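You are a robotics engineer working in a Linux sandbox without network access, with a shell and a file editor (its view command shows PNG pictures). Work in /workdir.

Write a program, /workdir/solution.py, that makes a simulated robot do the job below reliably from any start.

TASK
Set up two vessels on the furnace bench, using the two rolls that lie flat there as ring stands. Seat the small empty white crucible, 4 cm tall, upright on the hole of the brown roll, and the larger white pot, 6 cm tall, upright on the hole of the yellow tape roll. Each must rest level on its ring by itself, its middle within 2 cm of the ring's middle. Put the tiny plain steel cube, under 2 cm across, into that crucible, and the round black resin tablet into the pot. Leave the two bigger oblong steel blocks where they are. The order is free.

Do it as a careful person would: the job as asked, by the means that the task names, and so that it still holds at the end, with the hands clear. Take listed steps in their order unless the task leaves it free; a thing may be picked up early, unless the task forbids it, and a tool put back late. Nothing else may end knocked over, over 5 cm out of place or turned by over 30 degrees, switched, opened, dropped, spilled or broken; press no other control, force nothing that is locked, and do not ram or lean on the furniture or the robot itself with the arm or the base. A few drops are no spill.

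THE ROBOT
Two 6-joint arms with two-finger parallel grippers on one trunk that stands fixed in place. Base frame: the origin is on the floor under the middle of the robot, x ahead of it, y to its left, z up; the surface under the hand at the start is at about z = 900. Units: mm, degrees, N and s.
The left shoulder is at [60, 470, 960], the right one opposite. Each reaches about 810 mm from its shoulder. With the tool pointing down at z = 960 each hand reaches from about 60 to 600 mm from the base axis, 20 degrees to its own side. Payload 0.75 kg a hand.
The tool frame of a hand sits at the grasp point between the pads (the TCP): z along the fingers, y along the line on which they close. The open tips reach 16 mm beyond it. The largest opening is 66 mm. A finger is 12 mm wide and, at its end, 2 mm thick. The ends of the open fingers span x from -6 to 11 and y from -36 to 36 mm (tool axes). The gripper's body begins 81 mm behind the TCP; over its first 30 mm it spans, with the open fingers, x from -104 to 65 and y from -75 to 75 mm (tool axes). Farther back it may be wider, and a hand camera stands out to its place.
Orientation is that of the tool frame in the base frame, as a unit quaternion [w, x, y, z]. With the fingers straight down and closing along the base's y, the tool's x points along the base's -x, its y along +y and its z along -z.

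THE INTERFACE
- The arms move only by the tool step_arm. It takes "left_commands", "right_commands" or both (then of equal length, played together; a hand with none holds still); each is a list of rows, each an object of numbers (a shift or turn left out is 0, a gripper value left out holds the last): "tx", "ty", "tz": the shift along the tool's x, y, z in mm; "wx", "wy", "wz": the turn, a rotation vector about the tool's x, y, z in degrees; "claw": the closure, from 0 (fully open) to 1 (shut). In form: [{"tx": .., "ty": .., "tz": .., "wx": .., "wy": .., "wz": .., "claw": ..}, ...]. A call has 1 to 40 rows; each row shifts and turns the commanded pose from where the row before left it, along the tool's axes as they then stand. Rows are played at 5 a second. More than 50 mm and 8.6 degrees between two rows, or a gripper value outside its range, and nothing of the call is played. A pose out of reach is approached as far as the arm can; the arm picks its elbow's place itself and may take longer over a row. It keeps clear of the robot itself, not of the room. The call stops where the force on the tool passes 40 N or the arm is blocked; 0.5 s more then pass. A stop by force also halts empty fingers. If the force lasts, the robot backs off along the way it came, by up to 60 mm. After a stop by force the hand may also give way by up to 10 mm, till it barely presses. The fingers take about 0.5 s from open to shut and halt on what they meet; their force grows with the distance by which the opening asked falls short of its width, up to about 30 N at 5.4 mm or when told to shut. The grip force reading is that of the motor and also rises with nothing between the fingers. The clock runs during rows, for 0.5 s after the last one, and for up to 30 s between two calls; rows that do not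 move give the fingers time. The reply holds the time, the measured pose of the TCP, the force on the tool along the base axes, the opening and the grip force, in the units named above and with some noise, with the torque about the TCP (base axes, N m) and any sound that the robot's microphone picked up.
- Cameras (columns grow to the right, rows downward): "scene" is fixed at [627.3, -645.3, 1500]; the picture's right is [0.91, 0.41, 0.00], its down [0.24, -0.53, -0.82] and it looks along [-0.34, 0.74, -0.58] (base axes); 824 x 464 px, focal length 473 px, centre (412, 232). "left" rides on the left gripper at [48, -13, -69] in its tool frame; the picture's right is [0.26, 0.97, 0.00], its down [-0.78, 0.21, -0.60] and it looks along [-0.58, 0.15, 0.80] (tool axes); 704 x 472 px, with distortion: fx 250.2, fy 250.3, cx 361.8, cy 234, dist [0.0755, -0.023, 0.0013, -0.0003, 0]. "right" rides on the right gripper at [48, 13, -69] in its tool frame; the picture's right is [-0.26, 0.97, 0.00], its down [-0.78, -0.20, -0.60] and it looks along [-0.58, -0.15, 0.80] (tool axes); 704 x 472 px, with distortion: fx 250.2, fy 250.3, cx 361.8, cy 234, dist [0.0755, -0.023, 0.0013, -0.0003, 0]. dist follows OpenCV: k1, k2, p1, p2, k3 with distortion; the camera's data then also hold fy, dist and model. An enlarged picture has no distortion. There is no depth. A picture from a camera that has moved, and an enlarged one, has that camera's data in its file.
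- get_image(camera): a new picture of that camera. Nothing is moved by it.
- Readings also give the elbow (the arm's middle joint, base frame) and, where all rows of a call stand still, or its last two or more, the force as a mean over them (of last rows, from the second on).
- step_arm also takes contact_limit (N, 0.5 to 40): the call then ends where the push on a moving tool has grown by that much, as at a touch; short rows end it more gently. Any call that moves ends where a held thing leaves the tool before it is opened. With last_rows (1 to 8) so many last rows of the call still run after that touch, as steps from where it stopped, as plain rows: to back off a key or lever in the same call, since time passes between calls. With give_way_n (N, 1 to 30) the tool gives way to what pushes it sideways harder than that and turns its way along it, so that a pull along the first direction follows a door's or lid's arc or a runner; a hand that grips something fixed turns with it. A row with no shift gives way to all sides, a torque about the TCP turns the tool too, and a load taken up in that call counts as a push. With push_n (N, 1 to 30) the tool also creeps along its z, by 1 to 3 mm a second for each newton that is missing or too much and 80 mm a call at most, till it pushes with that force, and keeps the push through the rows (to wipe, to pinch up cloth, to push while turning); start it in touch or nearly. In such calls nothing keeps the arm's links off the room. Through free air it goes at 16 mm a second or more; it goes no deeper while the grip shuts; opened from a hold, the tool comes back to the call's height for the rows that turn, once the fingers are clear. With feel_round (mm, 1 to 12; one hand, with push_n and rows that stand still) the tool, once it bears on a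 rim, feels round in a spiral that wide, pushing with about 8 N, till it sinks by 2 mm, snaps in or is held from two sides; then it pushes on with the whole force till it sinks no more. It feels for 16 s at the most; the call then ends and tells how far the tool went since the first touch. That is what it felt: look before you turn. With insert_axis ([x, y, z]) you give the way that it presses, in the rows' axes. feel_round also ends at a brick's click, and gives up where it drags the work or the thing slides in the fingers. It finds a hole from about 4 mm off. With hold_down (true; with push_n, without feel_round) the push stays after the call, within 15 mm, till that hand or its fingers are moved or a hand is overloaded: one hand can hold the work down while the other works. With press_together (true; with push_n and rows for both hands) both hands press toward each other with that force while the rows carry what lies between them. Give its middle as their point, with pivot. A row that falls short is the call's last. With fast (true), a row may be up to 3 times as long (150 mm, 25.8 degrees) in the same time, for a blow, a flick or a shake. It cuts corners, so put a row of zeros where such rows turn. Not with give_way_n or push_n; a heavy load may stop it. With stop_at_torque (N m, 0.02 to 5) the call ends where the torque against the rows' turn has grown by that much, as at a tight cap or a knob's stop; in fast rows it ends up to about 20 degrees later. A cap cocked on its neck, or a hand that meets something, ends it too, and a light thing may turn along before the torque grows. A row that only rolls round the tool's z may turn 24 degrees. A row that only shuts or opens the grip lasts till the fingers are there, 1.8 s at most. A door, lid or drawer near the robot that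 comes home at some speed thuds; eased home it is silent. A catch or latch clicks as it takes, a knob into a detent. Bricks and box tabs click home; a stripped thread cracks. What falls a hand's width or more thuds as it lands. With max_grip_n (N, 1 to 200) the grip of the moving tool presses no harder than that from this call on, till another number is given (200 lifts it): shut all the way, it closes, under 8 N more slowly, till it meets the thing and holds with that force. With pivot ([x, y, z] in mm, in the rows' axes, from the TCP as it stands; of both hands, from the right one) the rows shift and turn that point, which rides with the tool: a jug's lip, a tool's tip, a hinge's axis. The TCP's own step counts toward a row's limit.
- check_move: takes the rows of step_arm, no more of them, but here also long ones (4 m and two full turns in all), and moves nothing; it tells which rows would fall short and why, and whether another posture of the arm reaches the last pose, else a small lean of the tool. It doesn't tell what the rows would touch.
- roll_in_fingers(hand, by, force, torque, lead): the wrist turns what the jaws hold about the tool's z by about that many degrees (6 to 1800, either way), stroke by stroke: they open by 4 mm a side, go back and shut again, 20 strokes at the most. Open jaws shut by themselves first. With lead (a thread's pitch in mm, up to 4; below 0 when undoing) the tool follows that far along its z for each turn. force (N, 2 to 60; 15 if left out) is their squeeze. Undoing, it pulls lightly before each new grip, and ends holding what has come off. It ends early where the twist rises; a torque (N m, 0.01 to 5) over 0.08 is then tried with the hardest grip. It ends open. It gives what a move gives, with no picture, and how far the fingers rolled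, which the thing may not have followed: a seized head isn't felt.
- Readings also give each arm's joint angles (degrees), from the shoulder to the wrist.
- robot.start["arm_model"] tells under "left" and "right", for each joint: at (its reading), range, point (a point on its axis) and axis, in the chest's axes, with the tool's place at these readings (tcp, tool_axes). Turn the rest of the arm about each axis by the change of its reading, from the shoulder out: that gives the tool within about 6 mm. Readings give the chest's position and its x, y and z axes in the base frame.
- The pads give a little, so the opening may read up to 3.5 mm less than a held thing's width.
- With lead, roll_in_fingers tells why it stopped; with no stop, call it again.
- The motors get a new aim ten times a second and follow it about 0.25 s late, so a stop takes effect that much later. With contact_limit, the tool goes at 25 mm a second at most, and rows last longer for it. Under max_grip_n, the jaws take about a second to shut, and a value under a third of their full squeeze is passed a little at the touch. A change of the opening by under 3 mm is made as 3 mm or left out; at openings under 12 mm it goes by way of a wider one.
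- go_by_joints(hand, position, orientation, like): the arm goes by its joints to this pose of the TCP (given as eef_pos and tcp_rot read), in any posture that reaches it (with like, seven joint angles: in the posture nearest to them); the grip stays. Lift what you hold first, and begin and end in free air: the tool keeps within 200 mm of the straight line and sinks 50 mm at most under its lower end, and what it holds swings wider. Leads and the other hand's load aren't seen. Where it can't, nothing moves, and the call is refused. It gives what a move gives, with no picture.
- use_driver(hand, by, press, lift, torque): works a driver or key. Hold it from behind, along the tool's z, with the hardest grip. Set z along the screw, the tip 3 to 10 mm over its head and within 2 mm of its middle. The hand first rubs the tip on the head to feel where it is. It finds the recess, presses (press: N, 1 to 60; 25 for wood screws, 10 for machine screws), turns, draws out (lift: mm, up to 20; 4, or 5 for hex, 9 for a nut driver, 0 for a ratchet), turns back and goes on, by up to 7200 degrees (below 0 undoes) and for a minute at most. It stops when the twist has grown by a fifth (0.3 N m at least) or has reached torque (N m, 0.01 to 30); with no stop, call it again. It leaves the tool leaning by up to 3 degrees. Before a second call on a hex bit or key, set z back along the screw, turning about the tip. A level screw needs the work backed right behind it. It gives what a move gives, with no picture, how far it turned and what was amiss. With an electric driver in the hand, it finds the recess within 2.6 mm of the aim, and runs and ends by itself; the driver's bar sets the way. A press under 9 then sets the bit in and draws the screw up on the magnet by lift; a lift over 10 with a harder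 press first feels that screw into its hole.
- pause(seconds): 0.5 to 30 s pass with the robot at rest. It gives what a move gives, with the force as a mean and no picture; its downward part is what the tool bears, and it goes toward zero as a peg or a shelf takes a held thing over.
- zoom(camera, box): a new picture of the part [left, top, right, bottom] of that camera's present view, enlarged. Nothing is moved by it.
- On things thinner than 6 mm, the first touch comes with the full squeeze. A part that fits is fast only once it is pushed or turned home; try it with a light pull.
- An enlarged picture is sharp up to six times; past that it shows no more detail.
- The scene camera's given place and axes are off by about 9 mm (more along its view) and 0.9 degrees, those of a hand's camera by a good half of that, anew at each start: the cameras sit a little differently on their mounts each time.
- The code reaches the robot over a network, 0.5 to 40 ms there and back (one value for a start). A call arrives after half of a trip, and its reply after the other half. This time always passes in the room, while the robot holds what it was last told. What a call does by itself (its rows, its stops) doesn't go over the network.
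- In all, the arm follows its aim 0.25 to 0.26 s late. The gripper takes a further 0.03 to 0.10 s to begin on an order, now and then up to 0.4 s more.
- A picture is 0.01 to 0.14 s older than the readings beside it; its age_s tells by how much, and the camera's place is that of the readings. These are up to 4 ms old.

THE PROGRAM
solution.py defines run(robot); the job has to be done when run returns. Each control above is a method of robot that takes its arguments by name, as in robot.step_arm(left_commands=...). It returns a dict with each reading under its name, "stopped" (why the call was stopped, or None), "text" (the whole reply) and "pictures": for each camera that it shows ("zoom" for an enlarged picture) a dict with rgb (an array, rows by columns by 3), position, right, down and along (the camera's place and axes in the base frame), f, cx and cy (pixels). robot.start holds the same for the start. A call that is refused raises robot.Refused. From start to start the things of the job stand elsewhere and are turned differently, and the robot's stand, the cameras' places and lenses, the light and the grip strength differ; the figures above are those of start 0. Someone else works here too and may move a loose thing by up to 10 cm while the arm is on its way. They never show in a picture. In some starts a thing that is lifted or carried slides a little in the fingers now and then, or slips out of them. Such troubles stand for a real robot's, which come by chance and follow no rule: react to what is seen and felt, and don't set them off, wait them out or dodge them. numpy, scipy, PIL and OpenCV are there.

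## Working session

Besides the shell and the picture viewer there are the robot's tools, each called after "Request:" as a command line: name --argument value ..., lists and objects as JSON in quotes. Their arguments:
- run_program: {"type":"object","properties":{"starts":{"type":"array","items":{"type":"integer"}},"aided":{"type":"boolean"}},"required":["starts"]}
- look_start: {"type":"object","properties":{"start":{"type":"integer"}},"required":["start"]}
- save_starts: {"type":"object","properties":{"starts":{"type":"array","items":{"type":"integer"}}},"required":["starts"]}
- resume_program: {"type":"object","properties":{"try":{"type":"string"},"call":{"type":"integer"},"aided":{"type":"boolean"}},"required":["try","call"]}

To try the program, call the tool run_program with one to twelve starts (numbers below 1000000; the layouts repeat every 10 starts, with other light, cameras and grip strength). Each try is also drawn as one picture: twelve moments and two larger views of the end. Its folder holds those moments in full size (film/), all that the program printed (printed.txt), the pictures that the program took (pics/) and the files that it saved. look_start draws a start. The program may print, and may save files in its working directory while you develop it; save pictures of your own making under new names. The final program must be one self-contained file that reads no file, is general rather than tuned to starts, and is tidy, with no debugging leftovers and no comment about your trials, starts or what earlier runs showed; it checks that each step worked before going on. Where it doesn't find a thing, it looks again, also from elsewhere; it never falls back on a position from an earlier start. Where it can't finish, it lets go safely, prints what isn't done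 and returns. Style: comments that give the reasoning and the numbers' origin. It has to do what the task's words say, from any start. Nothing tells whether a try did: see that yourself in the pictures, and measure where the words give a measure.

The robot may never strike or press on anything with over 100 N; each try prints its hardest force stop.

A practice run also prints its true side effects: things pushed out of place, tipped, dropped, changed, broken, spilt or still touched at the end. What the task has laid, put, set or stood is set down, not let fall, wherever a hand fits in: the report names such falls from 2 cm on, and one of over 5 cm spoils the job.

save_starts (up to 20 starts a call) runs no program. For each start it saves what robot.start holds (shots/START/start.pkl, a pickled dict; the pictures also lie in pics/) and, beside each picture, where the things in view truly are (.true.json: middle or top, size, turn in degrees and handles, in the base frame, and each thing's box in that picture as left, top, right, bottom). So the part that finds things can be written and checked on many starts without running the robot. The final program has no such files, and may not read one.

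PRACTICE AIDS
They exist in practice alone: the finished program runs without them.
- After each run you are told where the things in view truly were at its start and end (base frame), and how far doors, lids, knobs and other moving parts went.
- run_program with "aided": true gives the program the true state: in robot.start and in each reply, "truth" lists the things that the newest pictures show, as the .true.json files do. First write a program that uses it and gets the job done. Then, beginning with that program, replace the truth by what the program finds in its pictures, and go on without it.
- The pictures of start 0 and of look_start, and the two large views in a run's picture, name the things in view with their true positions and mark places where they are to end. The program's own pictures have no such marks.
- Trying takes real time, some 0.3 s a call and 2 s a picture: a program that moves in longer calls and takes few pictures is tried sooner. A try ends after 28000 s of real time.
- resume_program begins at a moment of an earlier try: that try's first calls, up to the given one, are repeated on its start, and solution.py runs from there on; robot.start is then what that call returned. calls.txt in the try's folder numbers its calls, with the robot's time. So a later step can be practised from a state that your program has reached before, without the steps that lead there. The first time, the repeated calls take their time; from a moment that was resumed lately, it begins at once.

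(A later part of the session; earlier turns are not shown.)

```bash
cd /workdir && cat dev/build.sh && bash dev/build.sh final && wc -l solution.py && python3 -c "import solution; print('ok')" && grep -n -i -E "truth|debug|trial|start [0-9]|open\(|pickle|imwrite|earlier run" solution.py
```

```text
#!/bin/bash
# usage: build.sh [lib|dev|final] [experiment file]
cd /workdir
cat src/[1-9]_*.py > dev/prog.py
case "$1" in
 dev) cat dev/prog.py ${2:+dev/$2} dev/hook.py > solution.py;;
 final) cp dev/prog.py solution.py;;
esac
1951 solution.py
ok
826:        trials = grid(*(np.arange(-n, n + 1) * 3 / max(n, 1) for n in counts))
827:        states = self.state + trials @ mix[:, :3].T @ ways
828:        scores = view.agreement(pixels(states), normals).mean(-1) - 0.004 * norm(trials) ** 2
959:        trial = copy.copy(self)
960:        trial.state, trial.covariance = self.state.copy(), np.zeros_like(self.covariance)
963:        trial.put(body, T, spread)
964:        outlines = trial.outlines(view, [body], trial.state)
966:            state = trial.fit(view, outlines, trial.state, trial.covariance, (4, 3, 2, 2))[0]
967:            T = trial.pose(body, state)
```

```bash
cd /workdir && sed -n 1,520p solution.py
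```

```text
"""Seat a crucible and a pot on two rolls; put a steel cube into one and a tablet into the other.

The arm's readings are several degrees and millimetres off, and its force reading is mostly
friction, so the work is done by sight:

* Every thing is a small solid of known size whose edges are fitted to the pictures.
* One Kalman filter holds the places of the things together with the errors of the arms and the
  cameras. Each picture improves all of them.
* Grips and ways are chosen afresh from what is seen, clear of the furniture and the other things.
* Each step is checked in a picture; one that failed is planned again from the new state.

Units are mm, degrees and N. A pose is a 4 x 4 matrix, in the base frame unless said otherwise.
"""
import collections
import contextlib
import copy
import itertools

import cv2
import numpy as np
from scipy.sparse.csgraph import dijkstra
from scipy.spatial.transform import Rotation

BENCH_Z = 900.0
UP = np.array([0.0, 0.0, 1.0])


class Mishap(Exception):
    """A step did not go as planned."""


# ---------------------------------------------------------------------------------------------
# Poses. These functions also work on stacks of poses.
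# ---------------------------------------------------------------------------------------------

def shift(offset):
    offset = np.asarray(offset, float)
    T = np.zeros(offset.shape[:-1] + (4, 4)) + np.eye(4)
    T[..., :3, 3] = offset
    return T


def turn(vector):
    """The pose that turns by a rotation vector."""
    vector = np.radians(np.asarray(vector, float))
    T = shift(np.zeros(vector.shape))
    T[..., :3, :3] = Rotation.from_rotvec(vector.reshape(-1, 3)).as_matrix().reshape(
        vector.shape + (3,))
    return T


def about(axis, angle):
    return turn(np.multiply.outer(angle, np.eye(3)["xyz".index(axis)]))


def place(T):
    return T[..., :3, 3]


def apply(T, points):
    return points @ np.swapaxes(T[..., :3, :3], -1, -2) + T[..., None, :3, 3]


def nudge(T, step):
    """T shifted by step[:3] and turned about its own origin by step[3:], in the parent's axes."""
    step = np.asarray(step, float)
    moved = turn(step[..., 3:]) @ T
    moved[..., :3, 3] = place(T) + step[..., :3]
    return moved


def difference(A, B):
    """The step that nudges B into A."""
    R = A[..., :3, :3] @ np.swapaxes(B[..., :3, :3], -1, -2)
    vector = Rotation.from_matrix(R.reshape(-1, 3, 3)).as_rotvec(degrees=True)
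    return np.concatenate([place(A) - place(B), vector.reshape(R.shape[:-1])], -1)


def backed(poses, distance):
    return poses @ shift(-distance * UP)


def raised(poses, height):
    return shift(height * UP) @ poses


def heading(azimuth, tilt):
    """The tool pointing down and leaning by tilt toward azimuth; the fingers close level."""
    return about("z", azimuth) @ about("y", 180.0 - np.asarray(tilt, float))


def lean(T):
    """How far the z axis of a pose is from upright."""
    return np.degrees(np.arccos(np.clip(T[..., 2, 2], -1, 1)))


def azimuth_of(T):
    """The azimuth of a tool pose, or the yaw of an upright thing: both have a level y axis."""
    return np.degrees(np.arctan2(-T[..., 0, 1], T[..., 1, 1]))


def line(A, B, pace):
    """Poses on the straight way from A (left out) to B, at most `pace` mm or 6 degrees apart."""
    step = difference(B, A)
    count = int(max(norm(step[:3]) / pace, norm(step[3:]) / 6)) + 1
    return nudge(A, np.outer(np.arange(1, count + 1) / count, step))


def grid(*axes):
    return np.stack(np.meshgrid(*axes, indexing="ij"), -1).reshape(-1, len(axes)).astype(float)


inv = np.linalg.inv


def norm(vectors):
    return np.linalg.norm(vectors, axis=-1)


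# ---------------------------------------------------------------------------------------------
# Solids: they give edges to look for, hide what is behind them and are kept clear of.
# ---------------------------------------------------------------------------------------------

def circle(radius, z, corners=32):
    angle = np.arange(corners) * 2 * np.pi / corners
    return np.c_[radius * np.cos(angle), radius * np.sin(angle), np.full(corners, float(z))]


def rectangle(x0, x1, y0, y1, z):
    return np.array([[x0, y0, z], [x1, y0, z], [x1, y1, z], [x0, y1, z]], float)


class Solid:
    """A convex body stacked from polygons, with sample points every `pitch` along its edges.

    An edge's polarity is +1 where the picture is brighter outside it, -1 where it is brighter
    inside, 0 where that depends on the light. `outline` and `rim` give it for the silhouette and
    for the last polygon; `marks` are further (polygon, polarity) edges on the top face. Without
    a `foot`, the first polygon is no edge: the solid goes on into another there.
    """

    wall = None  # its thickness, if the solid is an open cup

    def __init__(self, rings, pitch, outline=0, rim=0, marks=(), creases=True, foot=True):
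        rings = np.array(rings, float)
        levels, n = rings.shape[:2]
        self.rings, self.outline = rings, outline
        self.middle = rings.mean((0, 1))
        self.radius = norm(rings - self.middle).max()
        sides = [rings[[k, k, k + 1, k + 1], [i, (i + 1) % n, (i + 1) % n, i]]
                 for k in range(levels - 1) for i in range(n)]
        faces = [rings[0], *sides, rings[-1]]
        centres = np.array([f.mean(0) for f in faces])
        normals = np.array([np.cross(f - c, np.roll(f, -1, 0) - c).sum(0)
                            for f, c in zip(faces, centres)])
        normals *= (np.sign((normals * (centres - self.middle)).sum(1)) / norm(normals))[:, None]
        self.normals, self.offsets = normals, (normals * centres).sum(1)
        top = len(faces) - 1

        def face(k, i):
            return 0 if k < 0 else top if k == levels - 1 else 1 + k * n + i % n

        edges = [(rings[k, i], rings[k, (i + 1) % n], face(k - 1, i), face(k, i),
                  rim * (k == levels - 1)) for k in range(not foot, levels) for i in range(n)]
        edges += [(rings[k, i], rings[k + 1, i], face(k, i - 1), face(k, i), 0)
                  for k in range(levels - 1) for i in range(n)]
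        # The inner edge of a cup's rim is only sharp on the near side, where it hides the wall.
        beside = [face(levels - 2, i) if self.wall else top for i in range(n)]
        edges += [(ring[i], ring[(i + 1) % n], top, beside[i], polarity)
                  for ring, polarity in marks for i in range(n)]
        samples = []
        for a, b, one, other, polarity in edges:
            count = max(1, round(norm(b - a) / pitch))
            samples += [(a + (j + 0.5) / count * (b - a), (b - a) / count, (one, other), polarity)
                        for j in range(count)]
        self.points, self.steps, self.faces, self.polarity = map(np.array, zip(*samples))
        self.is_mark = self.faces[:, 0] == top
        self.sharp = self.is_mark | creases & (normals[self.faces].prod(1).sum(1) < 0.7)
        # Outward is away from the middle of the top face for its edges, else from the body's.
        on_top = (self.faces == top).any(1)
        self.outward = self.points - np.where(on_top[:, None], centres[-1], self.middle)

    def edges_from(self, eye):
        """Indices and polarities of the samples on the silhouette and on visible creases."""
        facing = (self.normals @ eye > self.offsets)[self.faces]
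        silhouette = (facing[:, 0] != facing[:, 1]) & ~self.is_mark
        index = np.flatnonzero(silhouette | self.sharp & facing.all(1))
        polarity = np.where(facing[:, 1], self.polarity, 0) + self.outline * silhouette
        return index, polarity[index]

    def hides(self, eye, points, grow):
        """Which of the sight lines from the eye to the points pass through the grown solid."""
        near = self.normals @ eye - self.offsets - grow
        far = points @ self.normals.T - self.offsets - grow
        crossing = near / (near - far + 1e-9)
        enter = np.where((near > 0) & (far <= 0), crossing, 0).max(-1)
        leave = np.where((near <= 0) & (far > 0), crossing, 1).min(-1)
        return (enter < leave) & ~((near > 0) & (far > 0)).any(-1)

    def skin(self, spacing):
        """Points spread over the surface; the corners are among them."""
        caps = self.rings[[0, -1]].mean(1, keepdims=True) + 0 * self.rings[0]
        rings, cloud = [caps[0], *self.rings, caps[1]], []
        for low, high in zip(rings, rings[1:]):
            for t in np.linspace(0, 1, 2 + int(norm(high - low).max() / spacing)):
                ring = low + t * (high - low)
                for a, b in zip(ring, np.roll(ring, -1, 0)):
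                    cloud.append(np.linspace(a, b, 1 + int(norm(b - a) / spacing), False))
        cloud = np.concatenate([*self.rings, *cloud])
        return cloud[np.unique(cloud // (0.6 * spacing), axis=0, return_index=True)[1]]


class Box(Solid):
    def __init__(self, x0, x1, y0, y1, z0, z1, pitch=6.0):
        super().__init__([rectangle(x0, x1, y0, y1, z0), rectangle(x0, x1, y0, y1, z1)], pitch)
        self.half, self.heights = np.array([x1 - x0, y1 - y0, z1 - z0]) / 2, (z0, z1)

    def distance(self, points):
        gap = np.abs(points - self.middle) - self.half
        return norm(np.maximum(gap, 0)) + np.minimum(gap.max(-1), 0)


class Round(Solid):
    """A turned body with a profile of (radius, z); with a wall thickness, an open cup."""

    def __init__(self, profile, wall=None, marks=(), pitch=0.7, **looks):
        self.radii, self.heights = np.array(profile, float).T
        self.wall = wall
        marks = [(circle(radius, self.heights[-1]), polarity) for radius, polarity in marks]
        super().__init__([circle(*level) for level in profile], pitch, marks=marks, **looks)

    def distance(self, points):
        z = points[..., 2]
        side = norm(points[..., :2]) - np.interp(z, self.heights, self.radii)
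        if self.wall:
            side = np.maximum(side, -side - self.wall)
        end = np.maximum(z - self.heights[-1], self.heights[0] - z)
        return (np.hypot(np.maximum(side, 0), np.maximum(end, 0))
                + np.minimum(np.maximum(side, end), 0))


# ---------------------------------------------------------------------------------------------
# What there is. The sizes were measured in enlarged pictures. A thing's frame sits in the middle
# of its foot.
# ---------------------------------------------------------------------------------------------

class Body:
    """Solids that move as one. Its pose is `base`, nudged by six numbers of the filter."""

    def __init__(self, name, solids, rests=(), colour=None, tolerance=0.2, base=None, holder=None):
        self.name, self.solids = name, solids
        self.variants = [solids]    # a box is modelled upright, once for each way round
        self.rests = list(rests)    # the ways it can lie on the bench,
        self.falls = []             # and further ones once it has gone missing
        self.colour = colour        # test on the logarithm of its top's colour over the bench's
        self.tolerance = tolerance  # how well its edges match the model
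        self.count = 25             # how many of its edge samples have errors of their own
        self.base = base            # None while its place is unknown
        self.holder = holder        # the arm in whose tool frame `base` is given
        self.doubted = False        # the last picture that should have shown it did not
        self.handled = False        # it may since have come to lie on top of something
        self.last_seen = None       # where to search first when it is missing
        self.searched = 0           # for each place on the bench, how often it was sought there
        self.vessel = None          # the vessel that it may have got into
        self.votes = 0              # signs that it is in there, less those that it is not
        self.slot = None

    @property
    def shape(self):
        return self.solids[0]

    @property
    def height(self):
        return self.shape.rings[-1, 0, 2]

    @property
    def inside(self):
        return self.votes >= 2

    @property
    def missing(self):
        return not self.holder and not self.inside and (self.base is None or self.doubted)


def turned(rest, step, span=180):
    return list(about("z", np.arange(0, span, step)) @ rest)


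def fallen(shape):
    """The poses of a round thing that lies on one of the stretches of its wall."""
    poses = []
    for slope in np.degrees(np.arctan2(np.diff(shape.radii), np.diff(shape.heights))):
        T = about("y", 90 - slope) @ shift(-shape.middle)
        poses += turned(raised(T, -apply(T, shape.rings)[..., 2].min()), 15, 360)
    return poses


def is_yellow(c):
    return min(c[0], c[1]) - c[2] > 0.4


def is_brown(c):
    return c[0] - c[1] > 0.04 and not is_yellow(c)


def is_grey(c):
    return np.ptp(c) < 0.4


def is_white(c):
    return is_grey(c) and c.mean() > -0.15


def is_black(c):
    return is_grey(c) and c.mean() < -0.28


# The crucible is as wide as the brown roll's hole 15 mm above its foot. The pot's foot is wider
# than the tape's hole. The floors of both vessels are 6 mm thick.
SINKS = {("crucible", "brown roll"): 15}
FLOOR = 6


def make_things():
    """The loose things, the easiest to recognise first: each find rules out places for the next."""
    upright = [np.eye(4)]
    block = Box(-20, 20, -15, 15, 0, 16, 0.7)
    stud = Round([(13, 0), (13, 77)])
    cubes = [[Box(-x / 2, x / 2, -y / 2, y / 2, 0, z, 0.7)]
             for z, y, x in itertools.permutations((14, 16, 18))]
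    pot = Round([(28, 0), (32, 60)], wall=3, rim=-1, marks=[(29, 1)])
    crucible = Round([(13, 0), (19.9, 15), (22.9, 40)], wall=2.2, rim=-1, marks=[(20.7, 1)])
    things = [
        Body("yellow roll", [Round([(45, 0), (45, 50)], marks=[(24, 1)])], upright, is_yellow),
        Body("brown roll", [Round([(50, 0), (50, 40)], marks=[(22, -1), (19.5, 1)])], upright,
             is_brown),
        Body("pot", [pot], upright, is_white),
        Body("crucible", [crucible], upright, is_white, tolerance=0.35),
        Body("tablet", [Round([(18, 0), (18, 22)], outline=1)], upright, is_black),
        Body("block", [block], turned(np.eye(4), 10), is_grey, tolerance=0.3),
        Body("second block", [block], turned(np.eye(4), 10), is_grey, tolerance=0.3),
        Body("stud", [stud], upright, is_grey, tolerance=0.5),
        Body("second stud", [stud], upright, is_grey, tolerance=0.5),
        Body("cube", cubes[0], turned(np.eye(4), 15), is_grey, tolerance=0.3),
    ]
    things = {thing.name: thing for thing in things}
    things["cube"].variants = cubes
    for name in ("pot", "crucible", "tablet"):
        things[name].falls = fallen(things[name].shape)
    return things


def make_furniture():
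    """Bench, furnace and oven, from the bench's front edge in line with the furnace's middle.

    The first body has the edges that are sharp enough to look for; the second has the parts that
    are only to be kept clear of.
    """
    plain = [Box(0, 650, -685, 1460, -30, 0),        # bench top
             Box(260, 580, -380, 140, 0, 12),        # furnace: base plate,
             Box(270, 526, -375, -150, 12, 122),     # control box,
             Box(329, 556, -125, 125, 190, 250),     # chamber,
             Box(328, 329, -45, 45, 198, 245),       # warning label,
             Box(331, 531, -100, 100, 250, 280),     # lid
             Box(200, 618, 390, 850, 15, 496),       # oven: housing,
             Box(180, 200, 390, 850, 118, 496)]      # door
    rough = [Box(307, 540, -120, 120, 12, 190),      # quench pot and the chamber's legs
             Box(253, 330, -47, 47, 175, 191),       # handle of the drop gate
             Box(312, 330, -68, 68, 170, 196),       # drop gate
             Box(340, 380, -20, 20, 280, 325),       # knob of the lid
             Box(243, 270, -219, -185, 49, 83),      # heat switch
             Box(100, 220, -630, -375, 0, 30),       # fire brick
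             Box(136, 180, 427, 443, 253, 362),      # oven: handle,
             Box(172, 200, 650, 810, 44, 80),        # dials,
             Box(260, 310, 362, 390, 0, 40),         # fixing bracket
             Box(120, 650, 850, 1460, 0, 500)]       # whatever stands beyond the oven
    return Body("furniture", plain, list(about("z", np.arange(-6.0, 7, 2))), tolerance=2.0), rough


# The hand, in the tool frame. A finger is a wedge, 10 mm wide and 2 mm thick at its end, given
# here for the shut hand; it only touches things with its last few millimetres.
TIP = np.array([3.0, 0.0, 16.0])
MAX_OPENING = 66.0
FINGER_TIP = Solid([rectangle(-15.6, 15.6, 3.8, 18.4, -22), rectangle(-1.95, 7.9, 0, 1.9, 16)],
                   pitch=0.7, outline=1, creases=False, foot=False)
FINGER_ROOT = Solid([rectangle(-20, 20, 8, 38, -81), rectangle(-28, 29, 5, 37, -48),
                     rectangle(-15.6, 15.6, 3.8, 18.4, -22)], pitch=6.0)
HAND_CAMERA = Box(32, 70, -30, 30, -112, -62)
HAND_PARTS = [Box(-32, 32, -76, 76, -112, -81),      # rail
              Box(-108, -32, -26, 26, -140, -81),    # unused camera and its bracket
              Box(-34, 34, -34, 34, -225, -112)]     # motors, up to the wrist
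MIRROR = np.diag([1.0, -1.0, 1.0, 1.0])


def finger_frames(opening):
    return [side @ shift([0, opening / 2, 0]) for side in (np.eye(4), MIRROR)]


# ---------------------------------------------------------------------------------------------
# The arm: waist, shoulder, elbow, and a roll-pitch-roll wrist.
# ---------------------------------------------------------------------------------------------

# From robot.start["arm_model"]; the upper arm is cranked forward by atan(60 / 300).
UPPER_ARM, FOREARM, WRIST_TO_TCP, CRANK = 305.85, 300.0, 199.8, 11.23
LINK = Box(-40, 40, -40, 40, -30, 330, pitch=50)

# The filter's numbers for one arm, and how large they may be. The joints' zeros are off, most of
# all in the wrist; the links sag under their weight; the camera sits askew on the hand. What
# this does not explain is called play, and is forgotten as the arm moves on.
ZEROS, SAG, STAND, PLAY, MOUNT = (slice(0, 6), slice(6, 9), slice(9, 12), slice(12, 18),
                                  slice(18, 24))
ARM_SPREAD = np.array([1, 1, 1, 3, 2.5, 2, 0.6, 0.6, 0.6, 5, 5, 5,
                       1.2, 1.2, 1.2, 0.3, 0.3, 0.3, 4, 4, 4, 0.35, 0.35, 0.35])


# A joint stops short of its command by its friction, around an offset from the arm's weight
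# (degrees, from readings after moves in both directions). Both are adapted after each move.
FRICTION = np.array([0.15, 0.88, 0.47, 0.18, 0.28, 0.15])
DROOP = np.array([0, -0.3, -0.2, 0, 0, 0])


class Arm:
    """Kinematics and present readings. Both arms' joints are counted as the right one's are."""

    def __init__(self, name, start):
        self.name = name
        self.shoulder = np.add(start["chest position"], start["arm_model"][name]["point"][1])
        self.side = np.sign(self.shoulder[1])
        self.read(start)
        self.mount = inv(self.forward(self.joints)) @ camera_pose(start["pictures"][name])
        self.command = self.joints.copy()  # where the motors were last told to go
        self.friction, self.droop = FRICTION.copy(), DROOP.copy()
        self.load, self.gripped = None, 0.0  # what it holds, and the opening when it took that
        self.tried = []                      # the poses at which it set out to grip something
        self.slot = None

    def read(self, reply):
        T = shift(reply[self.name + "_eef_pos"])
        T[:3, :3] = Rotation.from_quat(np.roll(reply[self.name + "_tcp_rot"], -1)).as_matrix()
        self.joints = self.inverse(T)
        self.opening = reply[self.name + "_opening"]

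    def links(self, q):
        """Poses at the shoulder, the elbow and the TCP, each with z along its link."""
        upper = shift(self.shoulder) @ about("z", q[..., 0]) @ about("y", q[..., 1] + CRANK)
        fore = upper @ shift(UPPER_ARM * UP) @ about("y", q[..., 2] - CRANK)
        wrist = about("z", q[..., 3]) @ about("y", q[..., 4]) @ about("z", q[..., 5])
        return upper, fore, fore @ shift(FOREARM * UP) @ wrist @ shift(WRIST_TO_TCP * UP)

    def forward(self, q):
        return self.links(q)[2]

    def inverse(self, T):
        """Joints with the elbow up and the wrist bent down; out of reach, with a straight arm."""
        wrist = place(T) - WRIST_TO_TCP * T[..., :3, 2] - self.shoulder
        span = np.clip(norm(wrist), 10, UPPER_ARM + FOREARM)

        def corner(a, b):
            return np.degrees(np.arccos(np.clip((a * a + span ** 2 - b * b) / (2 * a * span),
                                                -1, 1)))

        waist = np.degrees(np.arctan2(wrist[..., 1], wrist[..., 0]))
        slope = np.degrees(np.arctan2(norm(wrist[..., :2]), wrist[..., 2]))
        shoulder = slope - corner(UPPER_ARM, FOREARM) - CRANK
        forearm = slope + corner(FOREARM, UPPER_ARM)
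        W = about("y", -forearm) @ about("z", -waist) @ T
        last = np.degrees([np.arctan2(W[..., 1, 2], W[..., 0, 2]), np.radians(lean(W)),
                           np.arctan2(W[..., 2, 1], -W[..., 2, 0])])
        return np.stack([waist, shoulder, forearm - shoulder, *last], -1)

    def joint_errors(self, q, errors):
        """Wrong zeros, and a sag that grows with the lever of each link's weight."""
        upper = np.sin(np.radians(q[..., 1] + CRANK))
        fore = np.sin(np.radians(q[..., 1] + q[..., 2]))
        hand = np.sin(np.radians(q[..., 1] + q[..., 2] + q[..., 4]))
        sag = errors[..., SAG] * np.stack([upper + (fore + hand) / 2, fore + hand / 2, hand], -1)
        return errors[..., ZEROS] + sag @ np.eye(6)[[1, 2, 4]]

    def true_pose(self, q, errors):
        T = self.forward(q + self.joint_errors(q, errors))
        return shift(errors[..., STAND]) @ nudge(T, errors[..., PLAY])

    def joints_for(self, T, errors):
        """The joint readings at which the tool truly is at T."""
        q = self.inverse(nudge(shift(-errors[STAND]) @ T, -errors[PLAY]))
        return q - self.joint_errors(q - self.joint_errors(q, errors), errors)


def camera_pose(picture):
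    T = shift(picture["position"])
    u, _, v = np.linalg.svd(np.array([picture["right"], picture["down"], picture["along"]]).T)
    T[:3, :3] = u @ v
    return T


# ---------------------------------------------------------------------------------------------
# Edges in a picture.
# ---------------------------------------------------------------------------------------------

class View:
    """One picture, ready for measuring. Points are given in the camera's frame."""

    def __init__(self, camera, picture):
        self.camera, self.given = camera, camera_pose(picture)
        self.focal = np.float32([picture["f"], picture.get("fy", picture["f"])])
        self.centre = np.float32([picture["cx"], picture["cy"]]) - 0.5
        self.distortion = np.float32(picture.get("dist", np.zeros(5)))
        self.size = np.array(picture["rgb"].shape[1::-1])
        # In the logarithm an edge is as strong in dim light as in bright; the offset keeps the
        # grain of black things small.
        self.image = cv2.GaussianBlur(np.log(picture["rgb"].astype(np.float32) + 25), (0, 0), 0.8)
        gx, gy = (cv2.Sobel(self.image, cv2.CV_32F, 1 - k, k) / 8 for k in (0, 1))
        xx, xy, yy = (cv2.GaussianBlur((a * b).mean(2), (0, 0), 1.0)
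                      for a, b in ((gx, gx), (gx, gy), (gy, gy)))
        self.strength = np.sqrt(xx + yy)
        self.faint = max(0.006, 2.5 * np.percentile(self.strength, 30))
        # Twice the angle of the edge at each pixel, as a vector that fades with faint edges.
        self.directions = np.dstack([xx - yy, 2 * xy]) / (xx + yy + self.faint ** 2)[..., None]
        self.mask = None
```

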